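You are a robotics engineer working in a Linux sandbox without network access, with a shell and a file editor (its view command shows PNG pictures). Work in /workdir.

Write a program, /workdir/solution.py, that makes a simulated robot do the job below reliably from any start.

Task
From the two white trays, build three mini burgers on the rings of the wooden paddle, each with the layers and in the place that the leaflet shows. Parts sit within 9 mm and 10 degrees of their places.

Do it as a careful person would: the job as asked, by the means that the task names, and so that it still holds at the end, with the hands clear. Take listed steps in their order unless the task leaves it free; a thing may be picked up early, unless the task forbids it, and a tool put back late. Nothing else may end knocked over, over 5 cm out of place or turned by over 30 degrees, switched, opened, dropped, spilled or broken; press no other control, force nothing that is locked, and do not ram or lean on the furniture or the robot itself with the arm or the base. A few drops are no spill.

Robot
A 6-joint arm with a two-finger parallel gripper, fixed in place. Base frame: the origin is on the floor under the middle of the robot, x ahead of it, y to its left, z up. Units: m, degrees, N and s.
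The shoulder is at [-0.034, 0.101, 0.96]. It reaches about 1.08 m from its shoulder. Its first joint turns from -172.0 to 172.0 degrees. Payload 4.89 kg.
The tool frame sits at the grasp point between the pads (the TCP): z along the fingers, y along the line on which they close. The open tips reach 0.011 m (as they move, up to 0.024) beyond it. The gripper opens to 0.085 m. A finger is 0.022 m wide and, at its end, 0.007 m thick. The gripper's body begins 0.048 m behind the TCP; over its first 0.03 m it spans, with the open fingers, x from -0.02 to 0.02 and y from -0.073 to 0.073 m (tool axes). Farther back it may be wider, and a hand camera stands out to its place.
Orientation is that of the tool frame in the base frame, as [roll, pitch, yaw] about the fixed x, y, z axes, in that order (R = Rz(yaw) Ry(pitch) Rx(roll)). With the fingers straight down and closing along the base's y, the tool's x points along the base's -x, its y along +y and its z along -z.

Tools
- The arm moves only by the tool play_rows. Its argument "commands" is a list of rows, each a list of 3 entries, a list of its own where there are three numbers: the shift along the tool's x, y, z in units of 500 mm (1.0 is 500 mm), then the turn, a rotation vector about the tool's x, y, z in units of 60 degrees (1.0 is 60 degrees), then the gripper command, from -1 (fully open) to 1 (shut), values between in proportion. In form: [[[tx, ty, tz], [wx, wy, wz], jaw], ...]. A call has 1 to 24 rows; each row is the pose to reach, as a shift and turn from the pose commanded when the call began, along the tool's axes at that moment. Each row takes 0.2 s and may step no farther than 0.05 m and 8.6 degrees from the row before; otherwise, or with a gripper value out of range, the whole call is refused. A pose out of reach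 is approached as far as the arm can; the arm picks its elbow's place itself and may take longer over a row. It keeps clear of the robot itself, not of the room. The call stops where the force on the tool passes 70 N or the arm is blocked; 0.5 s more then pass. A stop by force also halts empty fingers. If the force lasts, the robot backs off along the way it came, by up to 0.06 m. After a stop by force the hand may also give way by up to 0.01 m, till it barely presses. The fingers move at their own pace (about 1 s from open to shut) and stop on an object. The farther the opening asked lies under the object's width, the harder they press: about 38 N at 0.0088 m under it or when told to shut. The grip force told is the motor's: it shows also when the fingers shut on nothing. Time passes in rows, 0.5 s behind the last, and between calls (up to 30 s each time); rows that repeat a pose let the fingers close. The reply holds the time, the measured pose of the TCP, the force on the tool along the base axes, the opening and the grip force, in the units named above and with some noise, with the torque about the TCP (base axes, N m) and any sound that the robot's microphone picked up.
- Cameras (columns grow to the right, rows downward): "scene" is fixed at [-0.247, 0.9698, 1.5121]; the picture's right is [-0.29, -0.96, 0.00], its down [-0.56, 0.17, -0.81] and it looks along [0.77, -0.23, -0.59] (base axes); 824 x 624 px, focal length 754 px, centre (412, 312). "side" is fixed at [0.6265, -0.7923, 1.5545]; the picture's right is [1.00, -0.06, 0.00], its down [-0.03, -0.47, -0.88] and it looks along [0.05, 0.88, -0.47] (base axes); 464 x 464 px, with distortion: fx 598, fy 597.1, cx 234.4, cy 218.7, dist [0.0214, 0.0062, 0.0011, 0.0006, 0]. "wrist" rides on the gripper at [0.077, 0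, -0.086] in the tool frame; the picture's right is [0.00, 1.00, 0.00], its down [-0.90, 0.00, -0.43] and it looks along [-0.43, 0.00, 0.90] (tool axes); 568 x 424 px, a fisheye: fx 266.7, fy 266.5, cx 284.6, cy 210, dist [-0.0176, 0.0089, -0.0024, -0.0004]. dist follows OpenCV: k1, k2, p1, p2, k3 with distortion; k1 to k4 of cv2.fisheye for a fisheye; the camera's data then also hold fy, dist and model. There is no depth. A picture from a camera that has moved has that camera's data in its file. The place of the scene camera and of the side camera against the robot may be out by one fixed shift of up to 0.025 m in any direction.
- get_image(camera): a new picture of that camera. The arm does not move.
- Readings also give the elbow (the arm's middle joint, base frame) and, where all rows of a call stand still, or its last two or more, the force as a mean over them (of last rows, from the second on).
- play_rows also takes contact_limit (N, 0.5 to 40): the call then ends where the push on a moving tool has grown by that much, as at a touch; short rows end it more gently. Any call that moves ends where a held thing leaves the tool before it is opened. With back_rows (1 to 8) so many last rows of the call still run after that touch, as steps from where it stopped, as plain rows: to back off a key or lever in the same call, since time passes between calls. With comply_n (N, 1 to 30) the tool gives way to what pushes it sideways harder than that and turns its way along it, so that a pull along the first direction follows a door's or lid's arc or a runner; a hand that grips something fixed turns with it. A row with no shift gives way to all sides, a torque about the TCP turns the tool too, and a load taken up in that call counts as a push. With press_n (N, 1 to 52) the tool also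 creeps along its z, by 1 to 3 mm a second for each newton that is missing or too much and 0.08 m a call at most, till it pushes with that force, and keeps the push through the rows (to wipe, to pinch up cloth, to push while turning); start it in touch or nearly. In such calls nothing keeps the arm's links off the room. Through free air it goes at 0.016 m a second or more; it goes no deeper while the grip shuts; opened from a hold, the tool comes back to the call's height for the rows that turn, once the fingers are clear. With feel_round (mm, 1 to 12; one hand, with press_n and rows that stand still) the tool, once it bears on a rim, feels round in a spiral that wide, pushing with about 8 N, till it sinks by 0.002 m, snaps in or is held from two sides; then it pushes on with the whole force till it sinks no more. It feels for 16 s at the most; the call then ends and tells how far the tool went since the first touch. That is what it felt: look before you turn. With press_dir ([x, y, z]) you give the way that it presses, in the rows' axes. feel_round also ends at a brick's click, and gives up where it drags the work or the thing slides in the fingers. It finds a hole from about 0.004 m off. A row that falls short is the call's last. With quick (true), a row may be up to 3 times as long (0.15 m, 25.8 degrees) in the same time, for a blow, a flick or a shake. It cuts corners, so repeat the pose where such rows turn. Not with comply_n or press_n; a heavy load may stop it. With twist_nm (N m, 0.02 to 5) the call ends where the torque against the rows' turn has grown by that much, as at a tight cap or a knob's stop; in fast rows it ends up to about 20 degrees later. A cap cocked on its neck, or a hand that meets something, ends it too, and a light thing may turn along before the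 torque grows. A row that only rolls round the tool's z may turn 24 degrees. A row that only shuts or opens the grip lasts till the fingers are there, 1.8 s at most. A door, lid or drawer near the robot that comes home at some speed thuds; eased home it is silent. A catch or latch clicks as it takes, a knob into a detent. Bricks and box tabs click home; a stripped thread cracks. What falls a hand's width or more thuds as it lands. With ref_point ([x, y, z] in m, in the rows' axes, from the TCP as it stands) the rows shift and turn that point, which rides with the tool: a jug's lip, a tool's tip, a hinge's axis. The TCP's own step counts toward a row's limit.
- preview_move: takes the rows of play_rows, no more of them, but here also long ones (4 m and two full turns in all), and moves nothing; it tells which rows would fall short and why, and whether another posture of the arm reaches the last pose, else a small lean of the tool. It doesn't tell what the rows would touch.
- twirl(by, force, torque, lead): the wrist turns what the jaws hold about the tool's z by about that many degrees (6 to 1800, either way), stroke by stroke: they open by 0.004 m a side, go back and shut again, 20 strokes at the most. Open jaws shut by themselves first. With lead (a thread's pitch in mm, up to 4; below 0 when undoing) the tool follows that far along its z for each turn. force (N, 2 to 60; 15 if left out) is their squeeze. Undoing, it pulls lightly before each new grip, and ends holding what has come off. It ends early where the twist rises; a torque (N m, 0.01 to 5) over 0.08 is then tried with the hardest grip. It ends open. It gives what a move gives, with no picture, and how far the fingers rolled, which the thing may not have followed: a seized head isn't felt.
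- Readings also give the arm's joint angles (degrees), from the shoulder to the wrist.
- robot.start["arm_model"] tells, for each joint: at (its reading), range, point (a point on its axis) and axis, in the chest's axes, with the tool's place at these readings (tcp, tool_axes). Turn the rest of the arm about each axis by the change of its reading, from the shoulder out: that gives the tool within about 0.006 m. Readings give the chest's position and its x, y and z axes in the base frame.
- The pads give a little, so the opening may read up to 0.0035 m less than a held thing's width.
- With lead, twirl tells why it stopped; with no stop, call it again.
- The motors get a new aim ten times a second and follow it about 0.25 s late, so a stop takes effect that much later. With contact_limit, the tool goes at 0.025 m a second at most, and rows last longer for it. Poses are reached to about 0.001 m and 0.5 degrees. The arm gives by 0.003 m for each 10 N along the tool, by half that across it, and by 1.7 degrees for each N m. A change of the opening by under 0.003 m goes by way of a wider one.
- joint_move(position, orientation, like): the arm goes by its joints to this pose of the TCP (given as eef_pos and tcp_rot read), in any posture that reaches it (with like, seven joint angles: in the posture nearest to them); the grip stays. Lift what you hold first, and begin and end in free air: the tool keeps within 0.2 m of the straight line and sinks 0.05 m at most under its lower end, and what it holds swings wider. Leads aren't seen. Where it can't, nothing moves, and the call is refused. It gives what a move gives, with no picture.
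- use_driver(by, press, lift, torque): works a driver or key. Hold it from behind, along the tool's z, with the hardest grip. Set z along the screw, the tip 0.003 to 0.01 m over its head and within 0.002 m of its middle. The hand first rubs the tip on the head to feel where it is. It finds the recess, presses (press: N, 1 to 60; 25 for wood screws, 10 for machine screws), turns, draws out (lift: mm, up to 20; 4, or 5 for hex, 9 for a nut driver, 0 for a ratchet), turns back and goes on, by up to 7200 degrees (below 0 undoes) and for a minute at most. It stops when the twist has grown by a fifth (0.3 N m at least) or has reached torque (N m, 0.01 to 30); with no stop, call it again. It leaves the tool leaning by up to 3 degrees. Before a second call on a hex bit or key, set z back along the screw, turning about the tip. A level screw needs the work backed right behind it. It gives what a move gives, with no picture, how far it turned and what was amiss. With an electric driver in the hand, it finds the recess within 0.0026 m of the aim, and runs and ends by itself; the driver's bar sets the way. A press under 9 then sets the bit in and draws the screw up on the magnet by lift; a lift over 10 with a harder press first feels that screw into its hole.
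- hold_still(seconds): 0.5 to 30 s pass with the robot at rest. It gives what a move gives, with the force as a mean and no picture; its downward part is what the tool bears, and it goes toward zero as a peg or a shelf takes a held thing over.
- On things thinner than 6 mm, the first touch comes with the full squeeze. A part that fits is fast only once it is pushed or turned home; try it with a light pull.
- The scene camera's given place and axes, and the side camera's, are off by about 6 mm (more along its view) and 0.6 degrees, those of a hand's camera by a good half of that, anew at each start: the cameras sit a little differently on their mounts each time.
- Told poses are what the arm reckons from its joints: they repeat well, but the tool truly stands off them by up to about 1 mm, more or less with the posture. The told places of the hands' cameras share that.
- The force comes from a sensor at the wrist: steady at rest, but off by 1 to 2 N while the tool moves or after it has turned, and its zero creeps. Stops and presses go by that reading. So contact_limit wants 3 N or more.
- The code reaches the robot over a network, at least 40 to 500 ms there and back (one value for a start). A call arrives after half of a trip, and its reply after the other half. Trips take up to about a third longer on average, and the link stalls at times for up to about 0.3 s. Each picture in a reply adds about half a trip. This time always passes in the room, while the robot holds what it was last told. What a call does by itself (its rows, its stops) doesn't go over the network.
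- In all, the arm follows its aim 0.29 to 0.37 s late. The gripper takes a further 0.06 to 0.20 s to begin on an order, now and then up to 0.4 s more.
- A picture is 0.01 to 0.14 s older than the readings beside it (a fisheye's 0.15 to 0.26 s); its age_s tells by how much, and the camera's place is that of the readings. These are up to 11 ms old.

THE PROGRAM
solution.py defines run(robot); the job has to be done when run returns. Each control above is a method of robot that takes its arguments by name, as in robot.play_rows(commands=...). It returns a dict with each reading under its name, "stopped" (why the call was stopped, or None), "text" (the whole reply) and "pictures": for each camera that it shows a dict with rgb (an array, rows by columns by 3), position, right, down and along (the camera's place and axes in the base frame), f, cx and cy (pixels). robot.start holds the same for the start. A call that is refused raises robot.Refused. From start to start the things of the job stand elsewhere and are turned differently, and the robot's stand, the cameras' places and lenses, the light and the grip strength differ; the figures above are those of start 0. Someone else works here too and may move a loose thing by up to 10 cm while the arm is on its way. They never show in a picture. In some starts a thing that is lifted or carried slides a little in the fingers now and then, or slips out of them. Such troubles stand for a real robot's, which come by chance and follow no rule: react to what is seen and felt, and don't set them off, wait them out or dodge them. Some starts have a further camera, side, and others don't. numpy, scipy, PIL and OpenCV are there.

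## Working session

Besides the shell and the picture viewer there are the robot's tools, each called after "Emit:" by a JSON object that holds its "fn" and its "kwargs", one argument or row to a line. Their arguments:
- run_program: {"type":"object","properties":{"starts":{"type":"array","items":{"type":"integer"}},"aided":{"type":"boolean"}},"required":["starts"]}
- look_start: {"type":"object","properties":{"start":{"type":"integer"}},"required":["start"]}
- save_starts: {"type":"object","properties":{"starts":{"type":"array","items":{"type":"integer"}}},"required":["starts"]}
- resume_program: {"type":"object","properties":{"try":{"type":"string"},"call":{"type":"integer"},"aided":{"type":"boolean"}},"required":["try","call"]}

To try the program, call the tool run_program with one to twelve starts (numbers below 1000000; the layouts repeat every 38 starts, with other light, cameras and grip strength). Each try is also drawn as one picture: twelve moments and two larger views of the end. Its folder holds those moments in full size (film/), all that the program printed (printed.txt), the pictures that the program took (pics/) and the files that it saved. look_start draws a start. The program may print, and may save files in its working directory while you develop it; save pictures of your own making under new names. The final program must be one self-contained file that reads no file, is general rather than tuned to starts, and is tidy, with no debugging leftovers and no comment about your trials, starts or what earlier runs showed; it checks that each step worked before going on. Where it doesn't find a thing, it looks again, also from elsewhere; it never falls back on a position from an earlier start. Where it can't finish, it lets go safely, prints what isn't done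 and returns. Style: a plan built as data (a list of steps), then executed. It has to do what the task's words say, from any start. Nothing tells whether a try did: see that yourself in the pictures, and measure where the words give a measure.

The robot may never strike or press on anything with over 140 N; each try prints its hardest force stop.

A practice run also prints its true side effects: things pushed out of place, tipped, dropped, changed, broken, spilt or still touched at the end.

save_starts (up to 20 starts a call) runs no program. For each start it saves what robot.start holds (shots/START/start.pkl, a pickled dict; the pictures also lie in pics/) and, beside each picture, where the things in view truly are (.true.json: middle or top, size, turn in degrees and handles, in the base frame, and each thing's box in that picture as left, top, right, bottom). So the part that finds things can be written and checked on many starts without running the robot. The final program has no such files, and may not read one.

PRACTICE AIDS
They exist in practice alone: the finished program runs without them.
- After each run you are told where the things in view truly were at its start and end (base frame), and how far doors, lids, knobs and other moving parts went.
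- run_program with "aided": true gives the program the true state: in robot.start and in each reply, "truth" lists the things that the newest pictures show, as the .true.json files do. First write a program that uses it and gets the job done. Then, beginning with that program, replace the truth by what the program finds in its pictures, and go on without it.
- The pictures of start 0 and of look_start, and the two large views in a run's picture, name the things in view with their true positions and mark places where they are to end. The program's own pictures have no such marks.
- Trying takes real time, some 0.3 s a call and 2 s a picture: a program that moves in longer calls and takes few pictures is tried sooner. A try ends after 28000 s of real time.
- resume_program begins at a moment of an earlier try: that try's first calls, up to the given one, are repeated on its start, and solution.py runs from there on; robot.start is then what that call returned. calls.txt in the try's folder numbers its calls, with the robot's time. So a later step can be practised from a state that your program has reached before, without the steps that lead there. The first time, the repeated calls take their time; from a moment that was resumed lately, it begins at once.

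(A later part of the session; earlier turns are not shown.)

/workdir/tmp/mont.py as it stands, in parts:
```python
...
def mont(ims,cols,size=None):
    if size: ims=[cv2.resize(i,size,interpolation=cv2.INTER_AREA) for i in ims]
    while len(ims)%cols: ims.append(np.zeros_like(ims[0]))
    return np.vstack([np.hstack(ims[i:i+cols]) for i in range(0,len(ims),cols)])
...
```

View /workdir/tmp/a.png

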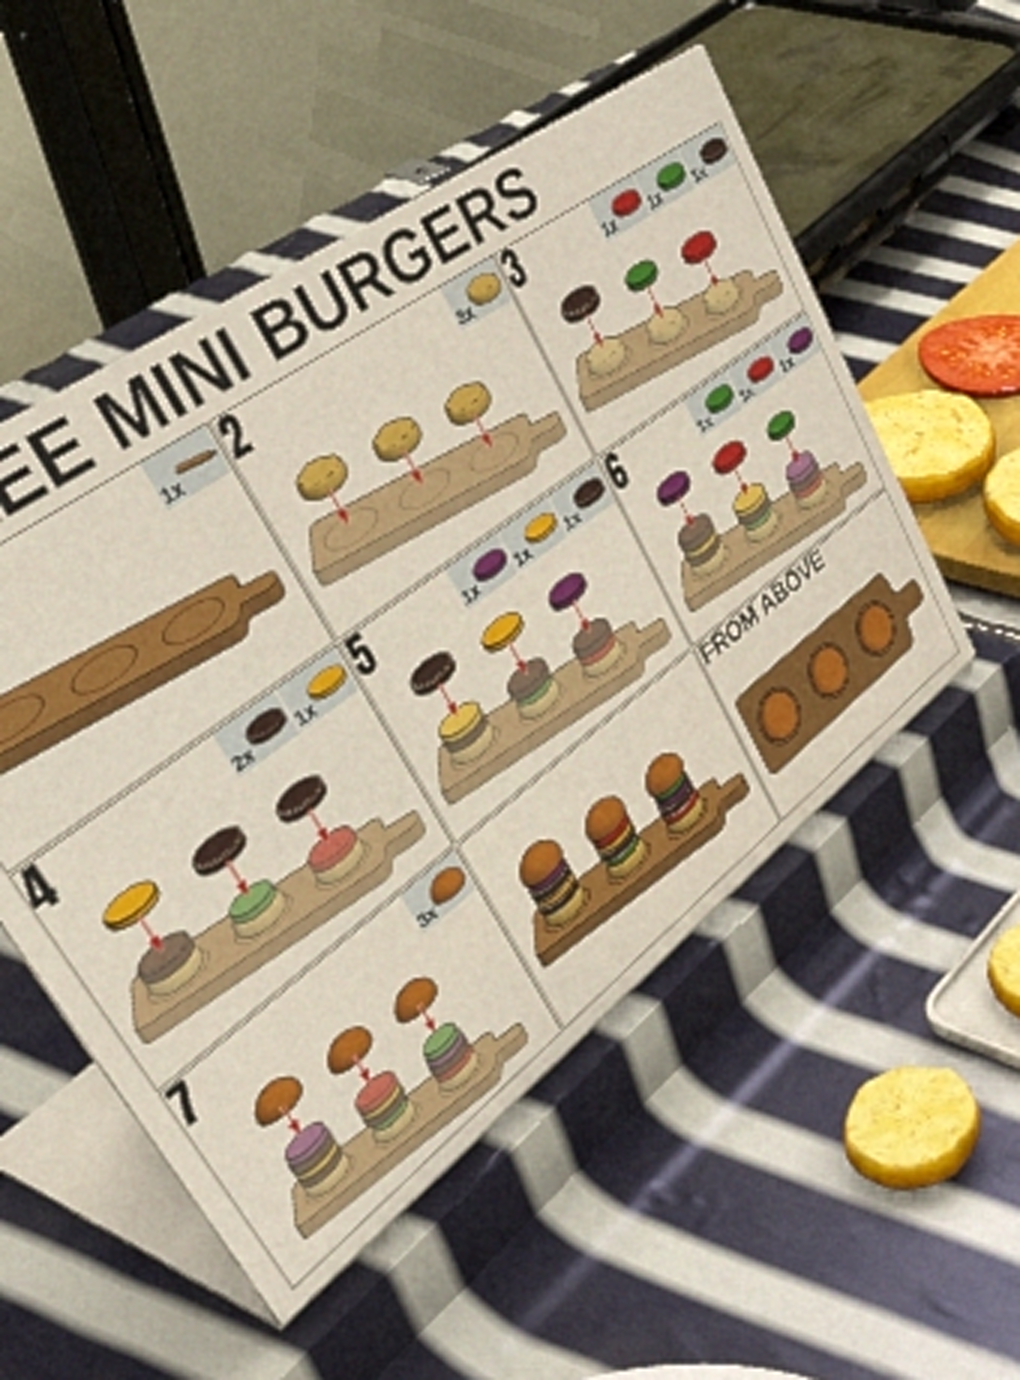

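View /workdir/tmp/m12.jpg

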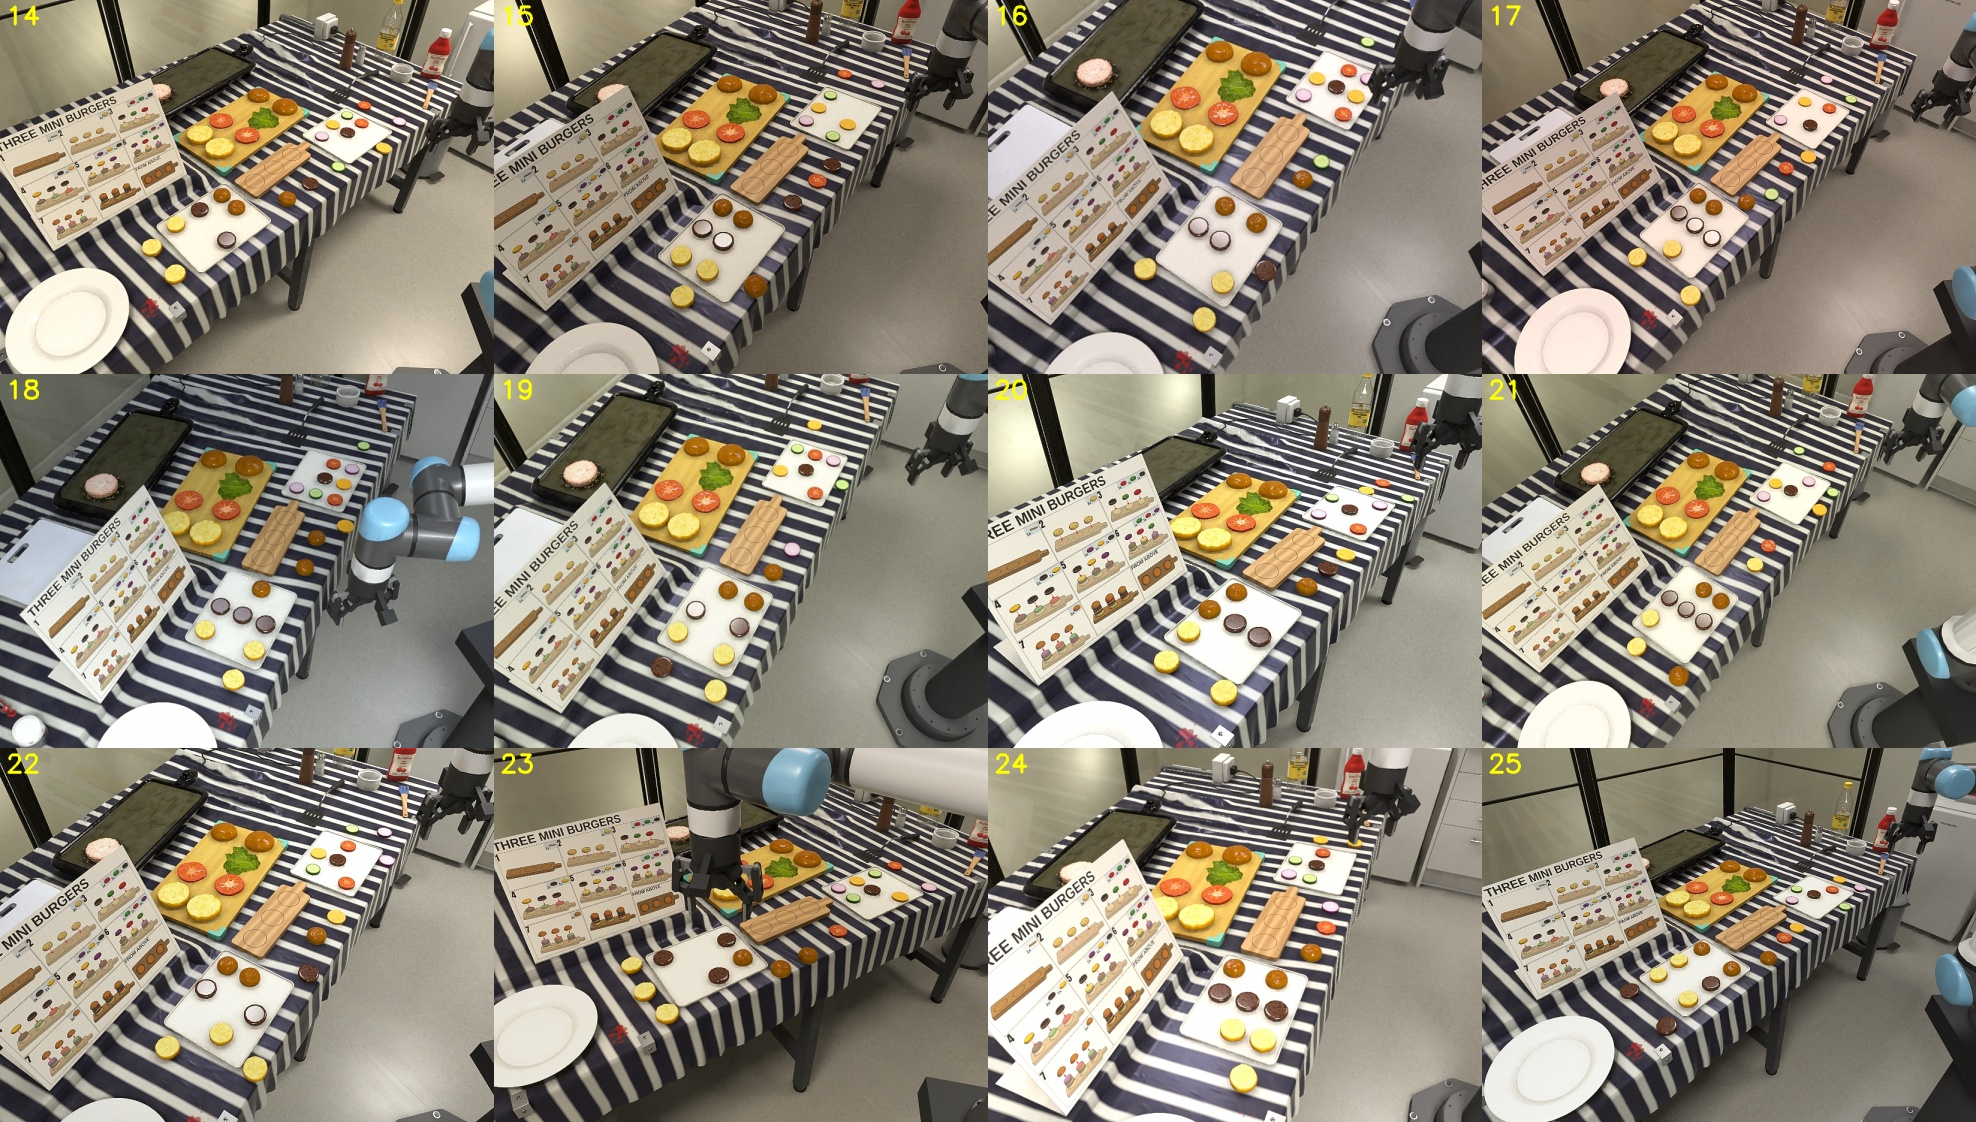

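View /workdir/tmp/m24.jpg

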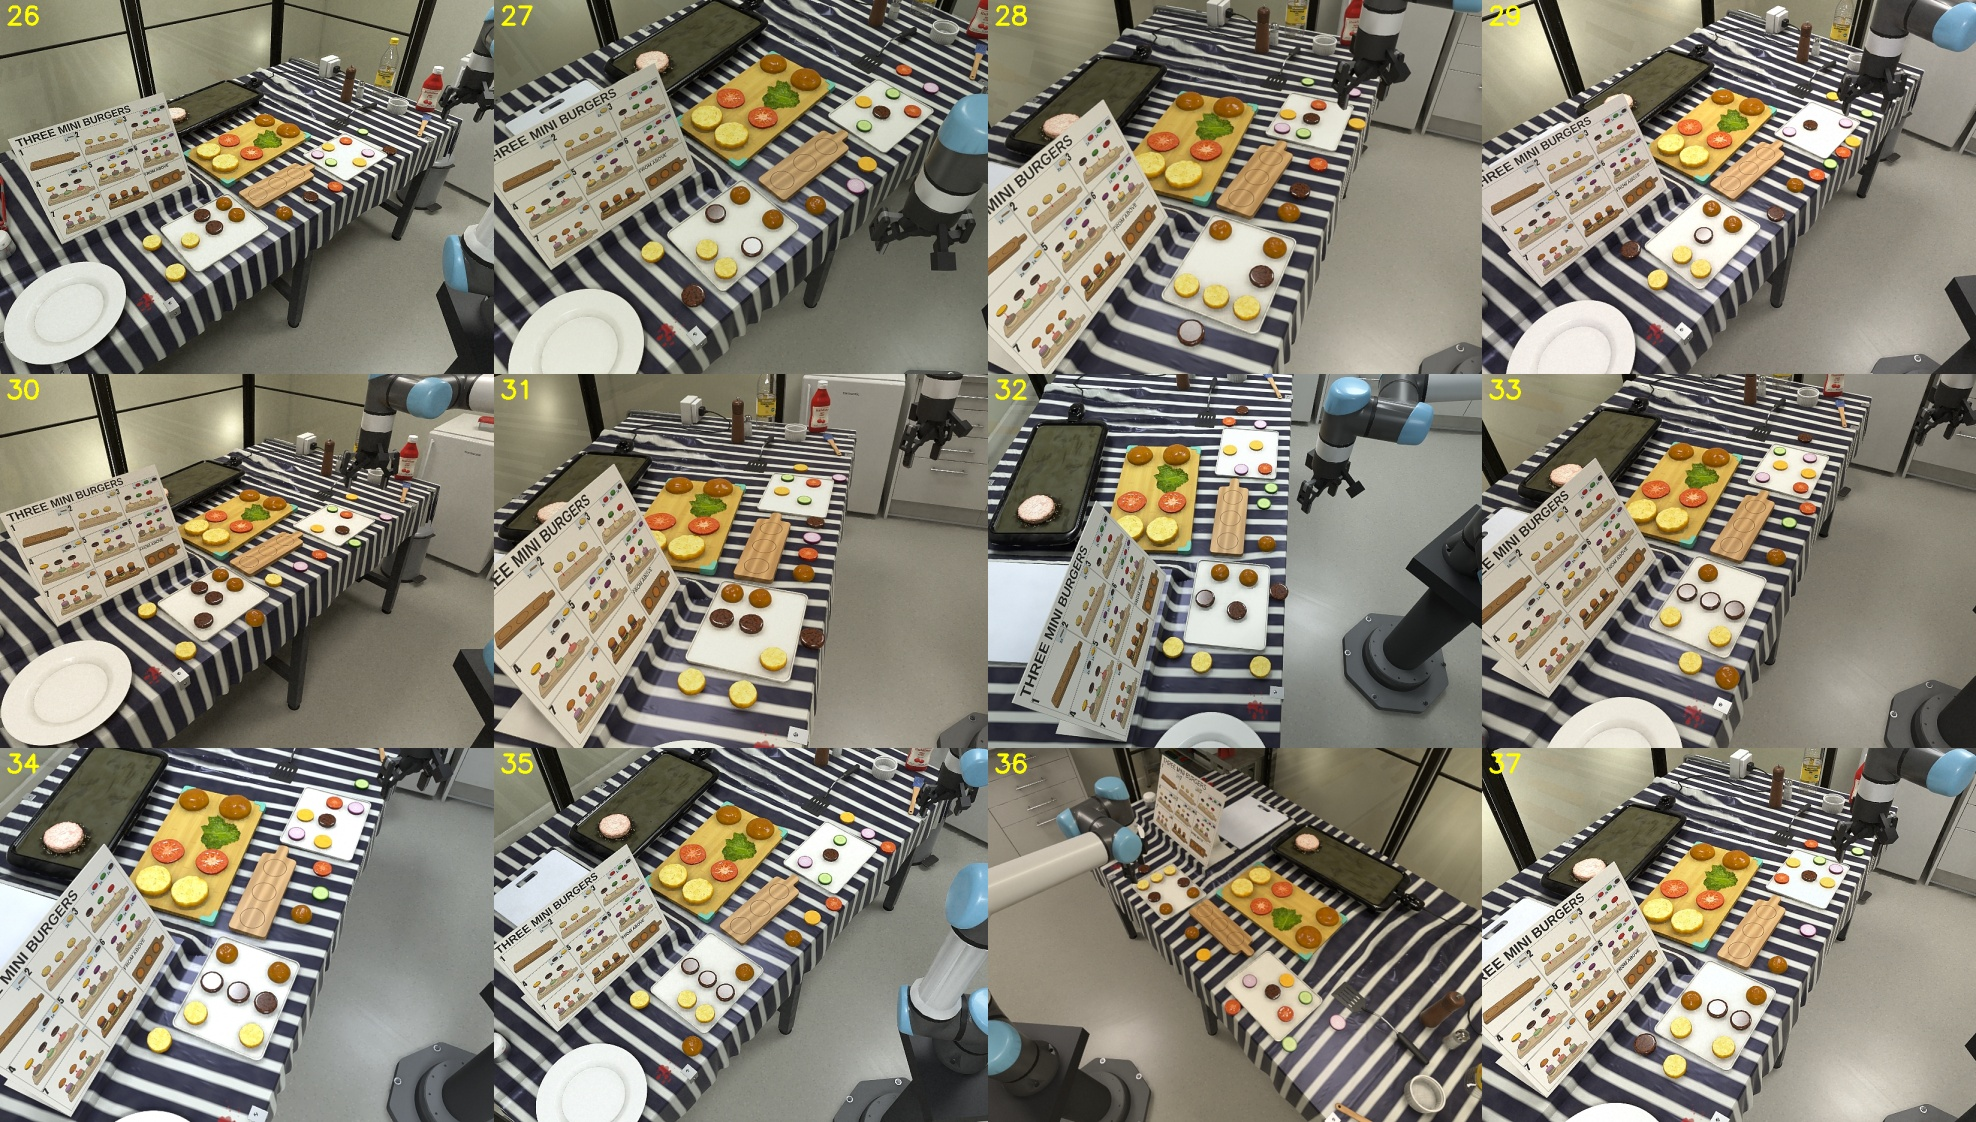

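```bash
cd /workdir; cat > tmp/leaf.py <<'E'
import cv2,numpy as np,sys
sys.path.insert(0,'tmp'); from mont import mont
im=cv2.imread('shots/14/pics/000_scene.png')
cv2.imwrite('tmp/a.png',cv2.resize(im[110:440,0:340],None,fx=3,fy=3,interpolation=cv2.INTER_CUBIC))
E
python3 tmp/leaf.py
python3 - <<'E'
import pickle,json,glob,numpy as np,cv2
img=np.full((1000,1200,3),255,np.uint8)
col={'onion slice':(200,0,200), 'serving paddle':(0,0,0), 'small tomato slice':(0,0,255), 'mini bun top':(0,100,180), 'mini bun bottom':(100,220,220), 'cheese round':(0,180,255), 'cucumber slice':(0,200,0), 'fried mini patty':(30,30,80)}
rs=[];zs=set();mind=[]
for s in range(38):
    th={}
    for f in glob.glob(f'shots/{s}/pics/*.true.json'):
        for t in json.load(open(f))['things']: th[(t['name'],tuple(t['centre']))]=t
    P=[]
    for t in th.values():
        x,y,z=t['centre']; cv2.circle(img,(int(1100-y*900),int(1050-x*900)),4,col[t['name']],-1)
        rs.append((np.hypot(x-.06,y),s)); zs.add((t['name'],tuple(t['size']),tuple(t['foot_top_z']),t['tilt']))
        if 'paddle' not in t['name']: P.append((x,y))
    P=np.array(P); D=np.linalg.norm(P[:,None]-P,axis=2)+np.eye(len(P)); mind.append(round(D.min(),3))
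print(sorted(rs)[-8:],sorted(rs)[:3]); 
for z in sorted(zs): print(z)
print(mind)
cv2.imwrite('tmp/b.png',img)
E
```

```text
[(np.float64(0.999596418561011), 29), (np.float64(1.0002329728618227), 8), (np.float64(1.0055709820793357), 17), (np.float64(1.0077946219344496), 31), (np.float64(1.0089380555812135), 19), (np.float64(1.0119812251222846), 4), (np.float64(1.0154432529688697), 15), (np.float64(1.0225634454643877), 0)] [(np.float64(0.5446209691152187), 35), (np.float64(0.5522979268474579), 35), (np.float64(0.5523087904424481), 35)]
('cheese round', (0.052, 0.052, 0.008), (0.8, 0.808), 0)
('cheese round', (0.052, 0.052, 0.008), (0.804, 0.812), 0)
('cucumber slice', (0.046, 0.046, 0.009), (0.8, 0.809), 0)
('cucumber slice', (0.046, 0.046, 0.009), (0.804, 0.813), 0)
('fried mini patty', (0.054, 0.054, 0.012), (0.799, 0.815), 3)
('fried mini patty', (0.054, 0.054, 0.012), (0.8, 0.812), 0)
('fried mini patty', (0.054, 0.054, 0.012), (0.8, 0.818), 7)
('fried mini patty', (0.054, 0.054, 0.012), (0.804, 0.816), 0)
('mini bun bottom', (0.054, 0.054, 0.016), (0.8, 0.816), 0)
('mini bun bottom', (0.054, 0.054, 0.016), (0.8, 0.823), 7)
('mini bun bottom', (0.054, 0.054, 0.016), (0.804, 0.82), 0)
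('mini bun top', (0.054, 0.054, 0.025), (0.8, 0.825), 0)
('mini bun top', (0.054, 0.054, 0.025), (0.804, 0.829), 0)
('onion slice', (0.05, 0.05, 0.009), (0.8, 0.809), 0)
('onion slice', (0.05, 0.05, 0.009), (0.804, 0.813), 0)
('serving paddle', (0.316, 0.1, 0.016), (0.8, 0.816), 0)
('small tomato slice', (0.052, 0.052, 0.009), (0.8, 0.809), 0)
('small tomato slice', (0.052, 0.052, 0.009), (0.804, 0.813), 0)
[np.float64(0.066), np.float64(0.066), np.float64(0.067), np.float64(0.066), np.float64(0.078), np.float64(0.066), np.float64(0.066), np.float64(0.066), np.float64(0.067), np.float64(0.066), np.float64(0.086), np.float64(0.066), np.float64(0.066), np.float64(0.066), np.float64(0.066), np.float64(0.067), np.float64(0.066), np.float64(0.067), np.float64(0.066), np.float64(0.066), np.float64(0.067), np.float64(0.066), np.float64(0.068), np.float64(0.068), np.float64(0.066), np.float64(0.078), np.float64(0.066), np.float64(0.066), np.float64(0.066), np.float64(0.067), np.float64(0.066), np.float64(0.066), np.float64(0.083), np.float64(0.067), np.float64(0.066), np.float64(0.067), np.float64(0.066), np.float64(0.066)]
```

View /workdir/tmp/a.png

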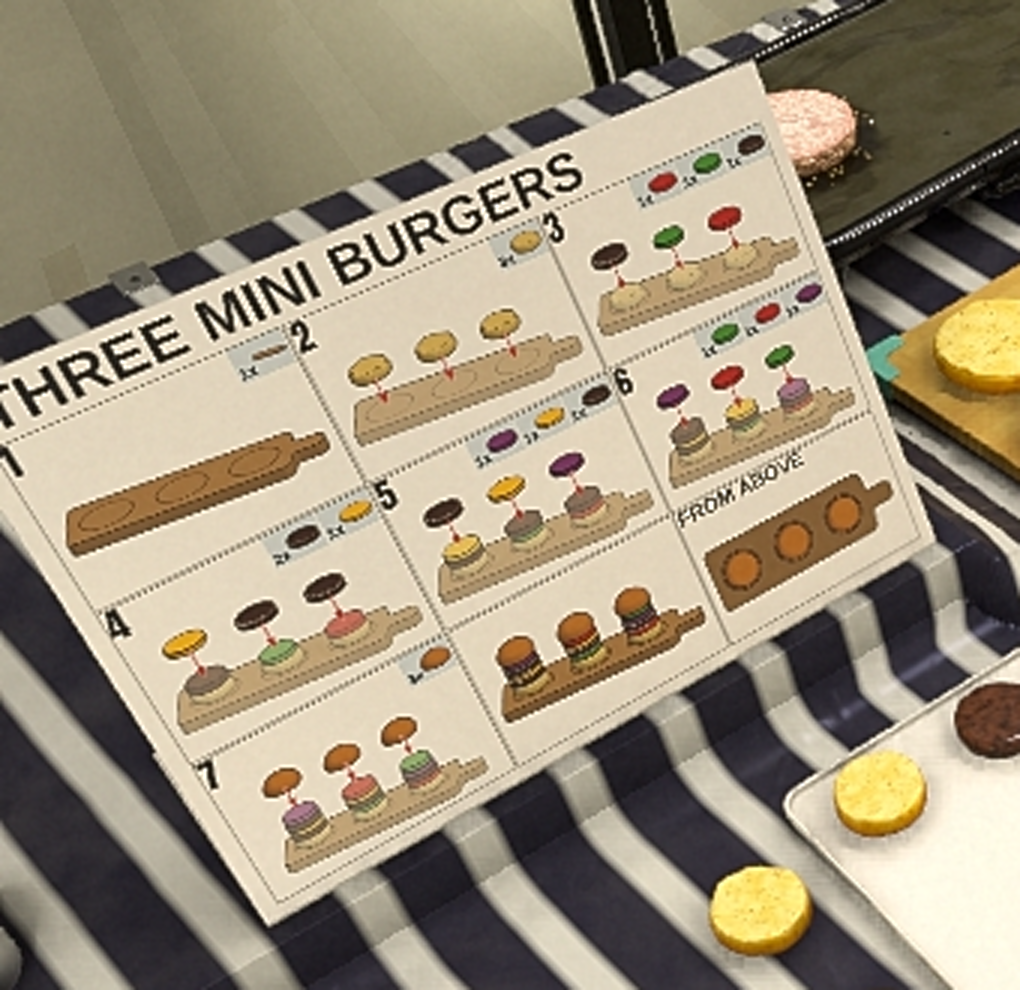

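```bash
cd /workdir; cat > tmp/leaf.py <<'E'
import cv2,numpy as np,sys,pickle
sys.path.insert(0,'tmp'); from mont import mont
im=cv2.imread('shots/14/pics/000_scene.png')
# inner grid corners
src=np.array([[5,441],[765,122],[920,540],[278,903]],np.float32)/3+np.array([0,110],np.float32)
W,H=480,330
dst=np.array([[10,50],[W-10,50],[W-10,H-10],[10,H-10]],np.float32)
ref=cv2.warpPerspective(im,cv2.getPerspectiveTransform(src,dst),(W,H),flags=cv2.INTER_CUBIC)
sift=cv2.AffineFeature_create(cv2.SIFT_create())
k0,d0=sift.detectAndCompute(ref,None)
s2=cv2.SIFT_create()
out=[];Hs={}
for s in range(40):
    im=cv2.imread(f'shots/{s}/pics/000_scene.png')
    k,d=s2.detectAndCompute(im,None)
    m=cv2.BFMatcher().match(d,d0); m=sorted(m,key=lambda a:a.distance)[:200]
    Hm,inl=cv2.findHomography(np.float32([k[a.queryIdx].pt for a in m]),np.float32([k0[a.trainIdx].pt for a in m]),cv2.RANSAC,3)
    Hs[s]=Hm
    r=cv2.warpPerspective(im,Hm,(W,H),flags=cv2.INTER_CUBIC)
    r=np.hstack([r[65:120,320:470],r[155:210,15:470]])
    cv2.putText(r,str(s),(0,50),0,.6,(255,0,0),2); out.append(r)
cv2.imwrite('tmp/a.png',mont(out,3)); pickle.dump(Hs,open('tmp/leafH.pkl','wb'))
E
python3 tmp/leaf.py
```

```text
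(no output)
```

View /workdir/tmp/a.png

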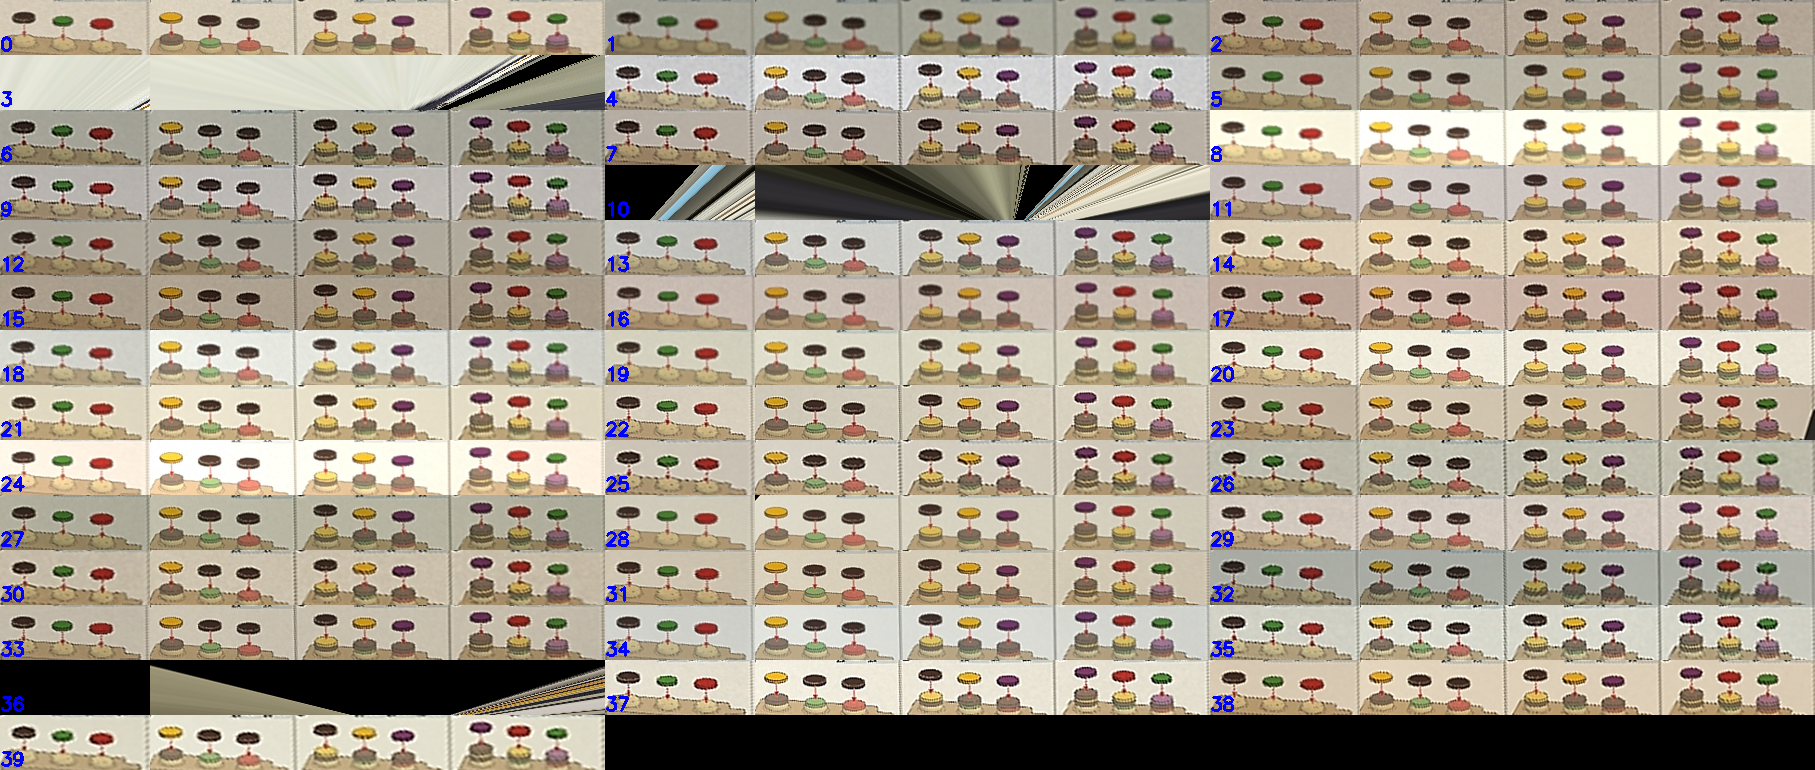

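```bash
cd /workdir; cat > tmp/base.py <<'E'
import numpy as np, cv2, time, os, pickle
from scipy.spatial.transform import Rotation as Rot
def pose(r):
    return np.array(r['eef_pos']), Rot.from_euler('xyz', r['tcp_rot'], degrees=True).as_matrix()
def down(yaw, lean=0):
    a=np.radians(yaw); x=np.array([np.cos(a),np.sin(a),0]); z=np.array([0,0,-1.])
    R=np.c_[x,np.cross(z,x),z]
    return R@Rot.from_euler('y',-lean,degrees=True).as_matrix()
class Arm:
    def __init__(s,robot): s.robot=robot; s.r=robot.start; s.jaw=-1
    def go(s,p,R=None,jaw=None,step=0.04,hold=0,**kw):
        if jaw is not None: s.jaw=jaw
        while True:
            p0,R0=pose(s.r); R=R0 if R is None else R
            d=R0.T@(np.array(p)-p0); w=Rot.from_matrix(R0.T@R).as_rotvec(degrees=True)
            n=max(1,int(np.ceil(max(np.linalg.norm(d)/step,np.linalg.norm(w)/8))))
            rows=[[list(d*min(i,n)/n/.5),list(w*min(i,n)/n/60),s.jaw] for i in range(1,n+1+hold)]
            s.r=s.robot.play_rows(commands=rows[:24],**kw)
            if n<=24 or s.r['stopped']: return s.r
E
cat tmp/base.py > solution.py; cat >> solution.py <<'E'
def run(robot):
    print(os.getcwd(), os.listdir('.'), os.path.exists('/workdir/tmp/base.py'))
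    a=Arm(robot)
    T=robot.start['truth']; print(str(T)[:300])
    pad=[t for t in T if 'paddle' in t['name']][0]; c=np.array(pad['centre'])
    u=np.array([1,-1,0])/2**.5; v=np.array([1,1,0])/2**.5
    for k in (-.33,0,.33):
        t=time.time()
        p=c+u*k-v*.08; p[2]=1.03
        r=a.go(p,down(225)); print(p,r['text'],list(r['pictures']),time.time()-t)
        t=time.time(); g=robot.get_image(camera='wrist'); print(list(g),g['text'],time.time()-t)
    p=c.copy(); p[2]=.93; p-=v*.03
    r=a.go(p,down(225)); robot.get_image(camera='wrist')
    r=a.go(p,down(135)); robot.get_image(camera='wrist'); print(r['text'])
    p[:2]=c[:2]
    for jaw in (-1,-.7,-.5,-.25,0,1):
        p[2]=.846
        a.go(p,down(135),jaw=jaw,hold=5)
        p[2]=.822
        r=a.go(p,down(135),step=.001,contact_limit=3); print(jaw,r['text'])
        a.r=robot.hold_still(seconds=.5); print(a.r['eef_pos'],a.r['contact_force'])
        p[2]=.846
        a.go(p,down(135)); print(a.r['eef_pos'])
        robot.get_image(camera='wrist')
E
```

```text
(no output)
```

Emit:
{"fn": "run_program", "kwargs": {
  "starts": [2],
  "aided": true
}}

```text
start 2: the program ran to its end; ended at 65 s after 40 calls; force stops 0; side effects: none; picture: runs/003_start2/film.png
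truly, at the start (base frame, m): serving paddle middle [0.555, 0.531, 0.808], turned -47.0 degrees; mini bun bottom middle [0.211, 0.741, 0.812], turned -45.0 degrees; fried mini patty middle [0.271, 0.681, 0.81], turned 2.0 degrees; cheese round middle [0.709, 0.243, 0.808], turned 2.0 degrees; fried mini patty middle [0.389, 0.543, 0.806], turned 31.0 degrees; onion slice middle [0.572, 0.343, 0.804], turned -141.0 degrees; mini bun top middle [0.451, 0.487, 0.812], turned 140.0 degrees; mini bun bottom middle [0.232, 0.894, 0.808], turned -102.0 degrees; cucumber slice middle [0.697, 0.35, 0.808], turned 96.0 degrees; fried mini patty middle [0.366, 0.776, 0.81], turned -76.0 degrees; cheese round middle [0.953, 0.202, 0.804], turned -23.0 degrees; small tomato slice middle [0.649, 0.303, 0.808], turned -45.0 degrees; mini bun top middle [0.331, 0.61, 0.816], turned 34.0 degrees; mini bun bottom middle [0.305, 0.836, 0.812], turned -123.0 degrees; small tomato slice middle [0.817, 0.23, 0.808], turned -170.0 degrees; fried mini patty middle [0.757, 0.29, 0.81], turned 143.0 degrees
truly, at the end (base frame, m): serving paddle middle [0.555, 0.531, 0.808], turned -47.0 degrees; mini bun bottom middle [0.211, 0.741, 0.812], turned -45.0 degrees; fried mini patty middle [0.271, 0.681, 0.81], turned 2.0 degrees; cheese round middle [0.709, 0.243, 0.808], turned 2.0 degrees; fried mini patty middle [0.389, 0.543, 0.806], turned 31.0 degrees; onion slice middle [0.572, 0.343, 0.804], turned -141.0 degrees; mini bun top middle [0.451, 0.487, 0.812], turned 140.0 degrees; mini bun bottom middle [0.232, 0.894, 0.808], turned -102.0 degrees; cucumber slice middle [0.697, 0.35, 0.808], turned 96.0 degrees; fried mini patty middle [0.366, 0.776, 0.81], turned -76.0 degrees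; cheese round middle [0.953, 0.202, 0.804], turned -23.0 degrees; small tomato slice middle [0.649, 0.303, 0.808], turned -45.0 degrees; mini bun top middle [0.331, 0.61, 0.816], turned 34.0 degrees; mini bun bottom middle [0.305, 0.836, 0.812], turned -123.0 degrees; small tomato slice middle [0.817, 0.23, 0.808], turned -170.0 degrees; fried mini patty middle [0.757, 0.29, 0.81], turned 143.0 degrees
 [179.9, 0.0, 135.0]
contact_force: [0.3, -0.3, 0.3]
torque: [0.06, 0.08, 0.0]
finger_gap: 0.0644
gripper_force: 0.2
joint angles: [36.4, 41.0, 0.0, 80.5, 121.6, 90.0, 81.4]
elbow: [0.28, 0.1709, 1.2809]
joints allow a turn about the tool's z of: [90.0, -250.0]
chest position: [-0.0001, -0.0001, 0.9599]
chest axes: [[1.0, 0.0, 0.0], [0.0, 1.0, 0.0], [0.0, 0.0, 1.0]]
stopped in row 17: the force on the tool changed by as much as was asked; the commanded pose now lies on the row's line, as far along as the tool got
[0.5549, 0.5311, 0.834] [0.0, -0.2, 0.4]
[0.5546, 0.5313, 0.8462]
-0.25 t: 48.4
eef_pos: [0.5553, 0.5307, 0.8368]
tcp_rot: [-179.8, -0.3, 135.0]
contact_force: [0.5, -0.3, 0.7]
torque: [0.03, 0.05, 0.01]
finger_gap: 0.0532
gripper_force: 0.1
joint angles: [36.3, 40.9, 0.0, 80.2, 120.9, 89.7, 81.3]
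elbow: [0.2801, 0.1701, 1.2811]
joints allow a turn about the tool's z of: [90.0, -250.0]
chest position: [-0.0001, -0.0001, 0.9599]
chest axes: [[1.0, 0.0, 0.0], [0.0, 1.0, 0.0], [0.0, 0.0, 1.0]]
stopped in row 12: the force on the tool changed by as much as was asked; the commanded pose now lies on the row's line, as far along as the tool got
[0.5554, 0.5307, 0.8368] [0.3, 0.1, 0.6]
[0.5551, 0.5305, 0.846]
0 t: 55.7
eef_pos: [0.555, 0.5316, 0.8384]
tcp_rot: [179.9, 0.1, 135.0]
contact_force: [0.4, 0.6, 1.0]
torque: [-0.09, 0.04, 0.02]
finger_gap: 0.0423
gripper_force: 0.1
joint angles: [36.4, 40.7, 0.0, 80.3, 121.1, 90.0, 81.4]
elbow: [0.2791, 0.17, 1.2819]
joints allow a turn about the tool's z of: [90.0, -250.0]
chest position: [-0.0001, -0.0001, 0.9599]
chest axes: [[1.0, 0.0, 0.0], [0.0, 1.0, 0.0], [0.0, 0.0, 1.0]]
stopped in row 11: the force on the tool changed by as much as was asked; the commanded pose now lies on the row's line, as far along as the tool got
[0.555, 0.5316, 0.8386] [0.3, -0.2, 1.1]
[0.5552, 0.5307, 0.8457]
1 t: 62.7
eef_pos: [0.5547, 0.5311, 0.84]
tcp_rot: [179.9, 0.0, 135.0]
contact_force: [0.0, 0.3, 1.1]
torque: [-0.04, -0.04, 0.02]
finger_gap: 0.0
gripper_force: 29.1
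joint angles: [36.4, 40.6, 0.0, 80.3, 120.9, 90.0, 81.4]
elbow: [0.278, 0.1699, 1.2831]
joints allow a turn about the tool's z of: [90.0, -250.0]
chest position: [-0.0001, -0.0001, 0.9599]
chest axes: [[1.0, 0.0, 0.0], [0.0, 1.0, 0.0], [0.0, 0.0, 1.0]]
stopped in row 9: the force on the tool changed by as much as was asked; the commanded pose now lies on the row's line, as far along as the tool got
[0.5547, 0.5311, 0.84] [0.1, 0.4, 0.6]
[0.5546, 0.5314, 0.8463]
```

```bash
cd /workdir; ls runs/003_start2 runs/003_start2/pics | head -50; grep -v -e chest -e elbow -e torque -e 'joints allow' runs/003_start2/printed.txt | cut -c1-400 | head -75; head -12 runs/003_start2/calls.txt | cut -c1-200
```

```text
runs/003_start2:
calls.txt
film
film.png
pics
printed.txt
solution.py

runs/003_start2/pics:
000_scene.json
000_scene.png
000_side.json
000_side.png
000_wrist.json
000_wrist.png
002_wrist.json
002_wrist.png
005_wrist.json
005_wrist.png
007_wrist.json
007_wrist.png
010_wrist.json
010_wrist.png
012_wrist.json
012_wrist.png
019_wrist.json
019_wrist.png
025_wrist.json
025_wrist.png
031_wrist.json
031_wrist.png
037_wrist.json
037_wrist.png
043_wrist.json
043_wrist.png
049_wrist.json
049_wrist.png
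/workdir/runs/003_start2 ['.link', 'solution.py', 'printed.txt', 'pics'] True
[{'name': 'serving paddle', 'centre': [0.555, 0.531, 0.808], 'size': [0.316, 0.1, 0.016], 'yaw': -47.0, 'tilt': 0, 'foot_top_z': [0.8, 0.816]}, {'name': 'mini bun bottom', 'centre': [0.211, 0.741, 0.812], 'size': [0.054, 0.054, 0.016], 'yaw': -45.0, 'tilt': 0, 'foot_top_z': [0.804, 0.82]}, {'name': 
[0.26508622 0.7077767  1.03      ] t: 3.2
eef_pos: [0.2651, 0.7084, 1.03]
tcp_rot: [-179.8, 0.2, -135.1]
contact_force: [0.0, -0.6, 1.6]
finger_gap: 0.0851
gripper_force: 0.1
joint angles: [63.5, 33.5, 0.0, 62.7, 96.4, 90.3, 18.5]
['stopped', 'text', 'taken', 'truth', 'pictures'] taken 2.112931251525879
[0.49843146 0.47443146 1.03      ] t: 6.3
eef_pos: [0.499, 0.4735, 1.0291]
tcp_rot: [179.8, -0.1, -135.1]
contact_force: [0.0, 0.0, 1.3]
finger_gap: 0.0851
gripper_force: 0.0
joint angles: [35.1, 20.7, 0.0, 82.1, 102.6, 89.8, -9.8]
['stopped', 'text', 'taken', 'truth', 'pictures'] taken 1.4549469947814941
[0.7317767  0.24108622 1.03      ] t: 9.2
eef_pos: [0.7329, 0.2424, 1.0298]
tcp_rot: [179.7, -0.2, -135.1]
contact_force: [-0.5, 0.4, 1.4]
finger_gap: 0.0851
gripper_force: 0.2
joint angles: [9.0, 30.5, 0.0, 67.4, 97.6, 89.9, -35.9]
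['stopped', 'text', 'taken', 'truth', 'pictures'] taken 1.2484455108642578
t: 15.5
eef_pos: [0.5336, 0.5098, 0.9296]
tcp_rot: [179.9, 0.1, 134.7]
contact_force: [-0.1, -0.1, -1.9]
finger_gap: 0.0851
gripper_force: 0.1
joint angles: [36.0, 31.3, 0.0, 81.4, 112.8, 90.1, 81.3]
-1 t: 23.5
eef_pos: [0.5556, 0.531, 0.827]
tcp_rot: [-179.8, 0.0, 134.8]
contact_force: [0.0, -0.7, 0.3]
finger_gap: 0.0851
gripper_force: 0.3
joint angles: [36.4, 41.6, 0.0, 80.4, 121.9, 90.1, 81.5]
stopped in row 23: the force on the tool changed by as much as was asked; the commanded pose now lies on the row's line, as far along as the tool got
[0.5557, 0.531, 0.827] [0.5, -0.2, 0.3]
[0.5546, 0.5313, 0.846]
-0.7 t: 32.3
eef_pos: [0.5553, 0.5313, 0.8317]
tcp_rot: [180.0, -0.3, 134.8]
contact_force: [0.0, 0.4, 1.0]
finger_gap: 0.0725
gripper_force: 0.7
joint angles: [36.3, 41.2, 0.0, 80.5, 121.7, 89.7, 81.5]
stopped in row 18: the force on the tool changed by as much as was asked; the commanded pose now lies on the row's line, as far along as the tool got
[0.5553, 0.5313, 0.8317] [0.2, 0.5, 0.8]
[0.555, 0.5303, 0.8455]
-0.5 t: 40.8
eef_pos: [0.5548, 0.5311, 0.834]
tcp_rot: [179.9, 0.0, 135.0]
contact_force: [0.3, -0.3, 0.3]
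finger_gap: 0.0644
gripper_force: 0.2
joint angles: [36.4, 41.0, 0.0, 80.5, 121.6, 90.0, 81.4]
stopped in row 17: the force on the tool changed by as much as was asked; the commanded pose now lies on the row's line, as far along as the tool got
[0.5549, 0.5311, 0.834] [0.0, -0.2, 0.4]
[0.5546, 0.5313, 0.8462]
-0.25 t: 48.4
eef_pos: [0.5553, 0.5307, 0.8368]
tcp_rot: [-179.8, -0.3, 135.0]
contact_force: [0.5, -0.3, 0.7]
finger_gap: 0.0532
gripper_force: 0.1
joint angles: [36.3, 40.9, 0.0, 80.2, 120.9, 89.7, 81.3]
stopped in row 12: the force on the tool changed by as much as was asked; the commanded pose now lies on the row's line, as far along as the tool got
[0.5554, 0.5307, 0.8368] [0.3, 0.1, 0.6]
[0.5551, 0.5305, 0.846]
0 t: 55.7
eef_pos: [0.555, 0.5316, 0.8384]
1 3.2 s play_rows
2 3.4 s get_image
3 6.3 s play_rows
4 6.4 s get_image
5 9.2 s play_rows
6 9.3 s get_image
7 12.1 s play_rows
8 12.2 s get_image
9 15.5 s play_rows
10 15.7 s get_image
11 18.2 s play_rows
12 23.5 s play_rows
```

```bash
cd /workdir; python3 - <<'E'
import sys,cv2; sys.path.insert(0,'tmp'); from mont import mont
cv2.imwrite('tmp/a.png',mont([cv2.imread(f'runs/003_start2/pics/{n:03d}_wrist.png') for n in (2,5,7,10,12,37)],3))
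E
```

```text
(no output)
```

View /workdir/tmp/a.png

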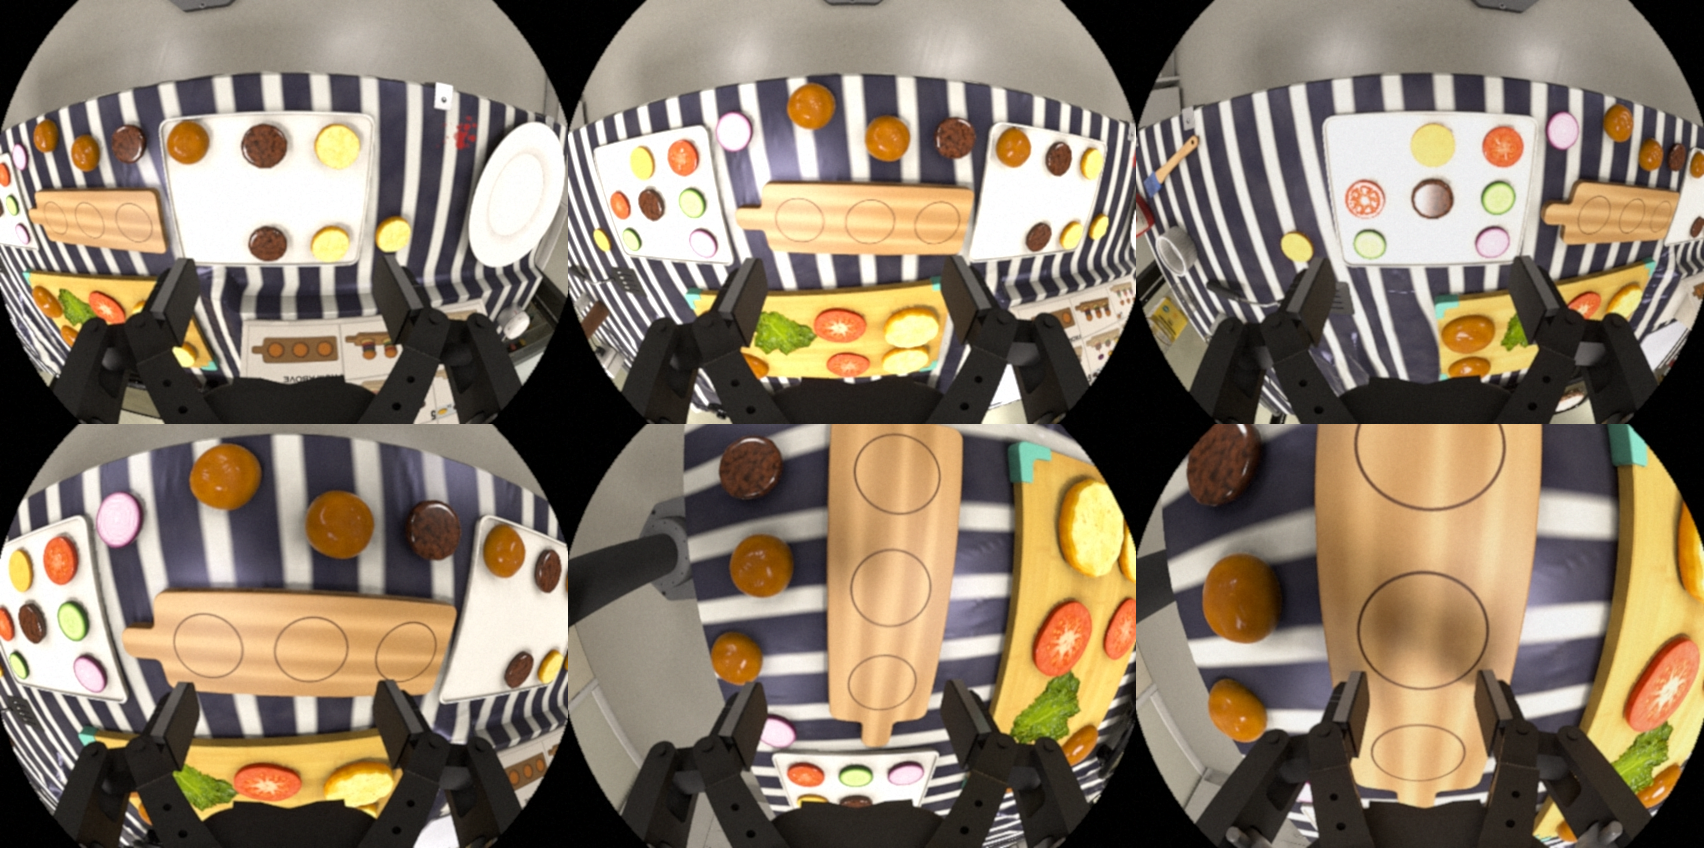

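```bash
cd /workdir
cat > tmp/cam.py <<'E'
import numpy as np, cv2, json
def load(path):
    d=json.load(open(path+'.json')); d['rgb']=cv2.imread(path+'.png')[:,:,::-1].copy(); return d
def project(c,P):
    q=(P-np.array(c['position']))@np.array([c['right'],c['down'],c['along']]).T
    if c.get('model')=='fisheye':
        r=np.hypot(q[...,0],q[...,1])+1e-12; t=np.arctan2(r,q[...,2]); k=c['dist']
        s=t*(1+k[0]*t**2+k[1]*t**4+k[2]*t**6+k[3]*t**8)/r
    else: s=1/q[...,2]
    return np.stack([c['cx']+c['f']*q[...,0]*s,c['cy']+c.get('fy',c['f'])*q[...,1]*s],-1)
def ortho(c,centre,yaw,w,h,z,res):
    a=np.radians(yaw); u=np.array([np.cos(a),np.sin(a),0]); v=np.array([np.sin(a),-np.cos(a),0])
    X,Y=np.meshgrid(np.arange(-w/2,w/2,res),np.arange(-h/2,h/2,res))
    P=np.array([centre[0],centre[1],z])+X[...,None]*u+Y[...,None]*v
    return cv2.remap(c['rgb'],project(c,P).astype(np.float32),None,cv2.INTER_CUBIC)
E
python3 - <<'E'
import sys; sys.path.insert(0,'tmp'); from cam import *
o=[]
for n in (10,12):
    c=load(f'runs/003_start2/pics/{n:03d}_wrist'); o.append(ortho(c,(.555,.531),-47,.36,.13,.816,.0005))
top=np.hstack(o)
o=[]
for n,cc in ((2,(.271,.681)),(7,(.757,.29))):
    c=load(f'runs/003_start2/pics/{n:03d}_wrist'); o.append(ortho(c,cc,-45,.72,.5,.806,.001))
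im=np.vstack([top,np.hstack(o)])[:,:,::-1].copy()
cv2.imwrite('tmp/a.png',im)
E
```

```text
(no output)
```

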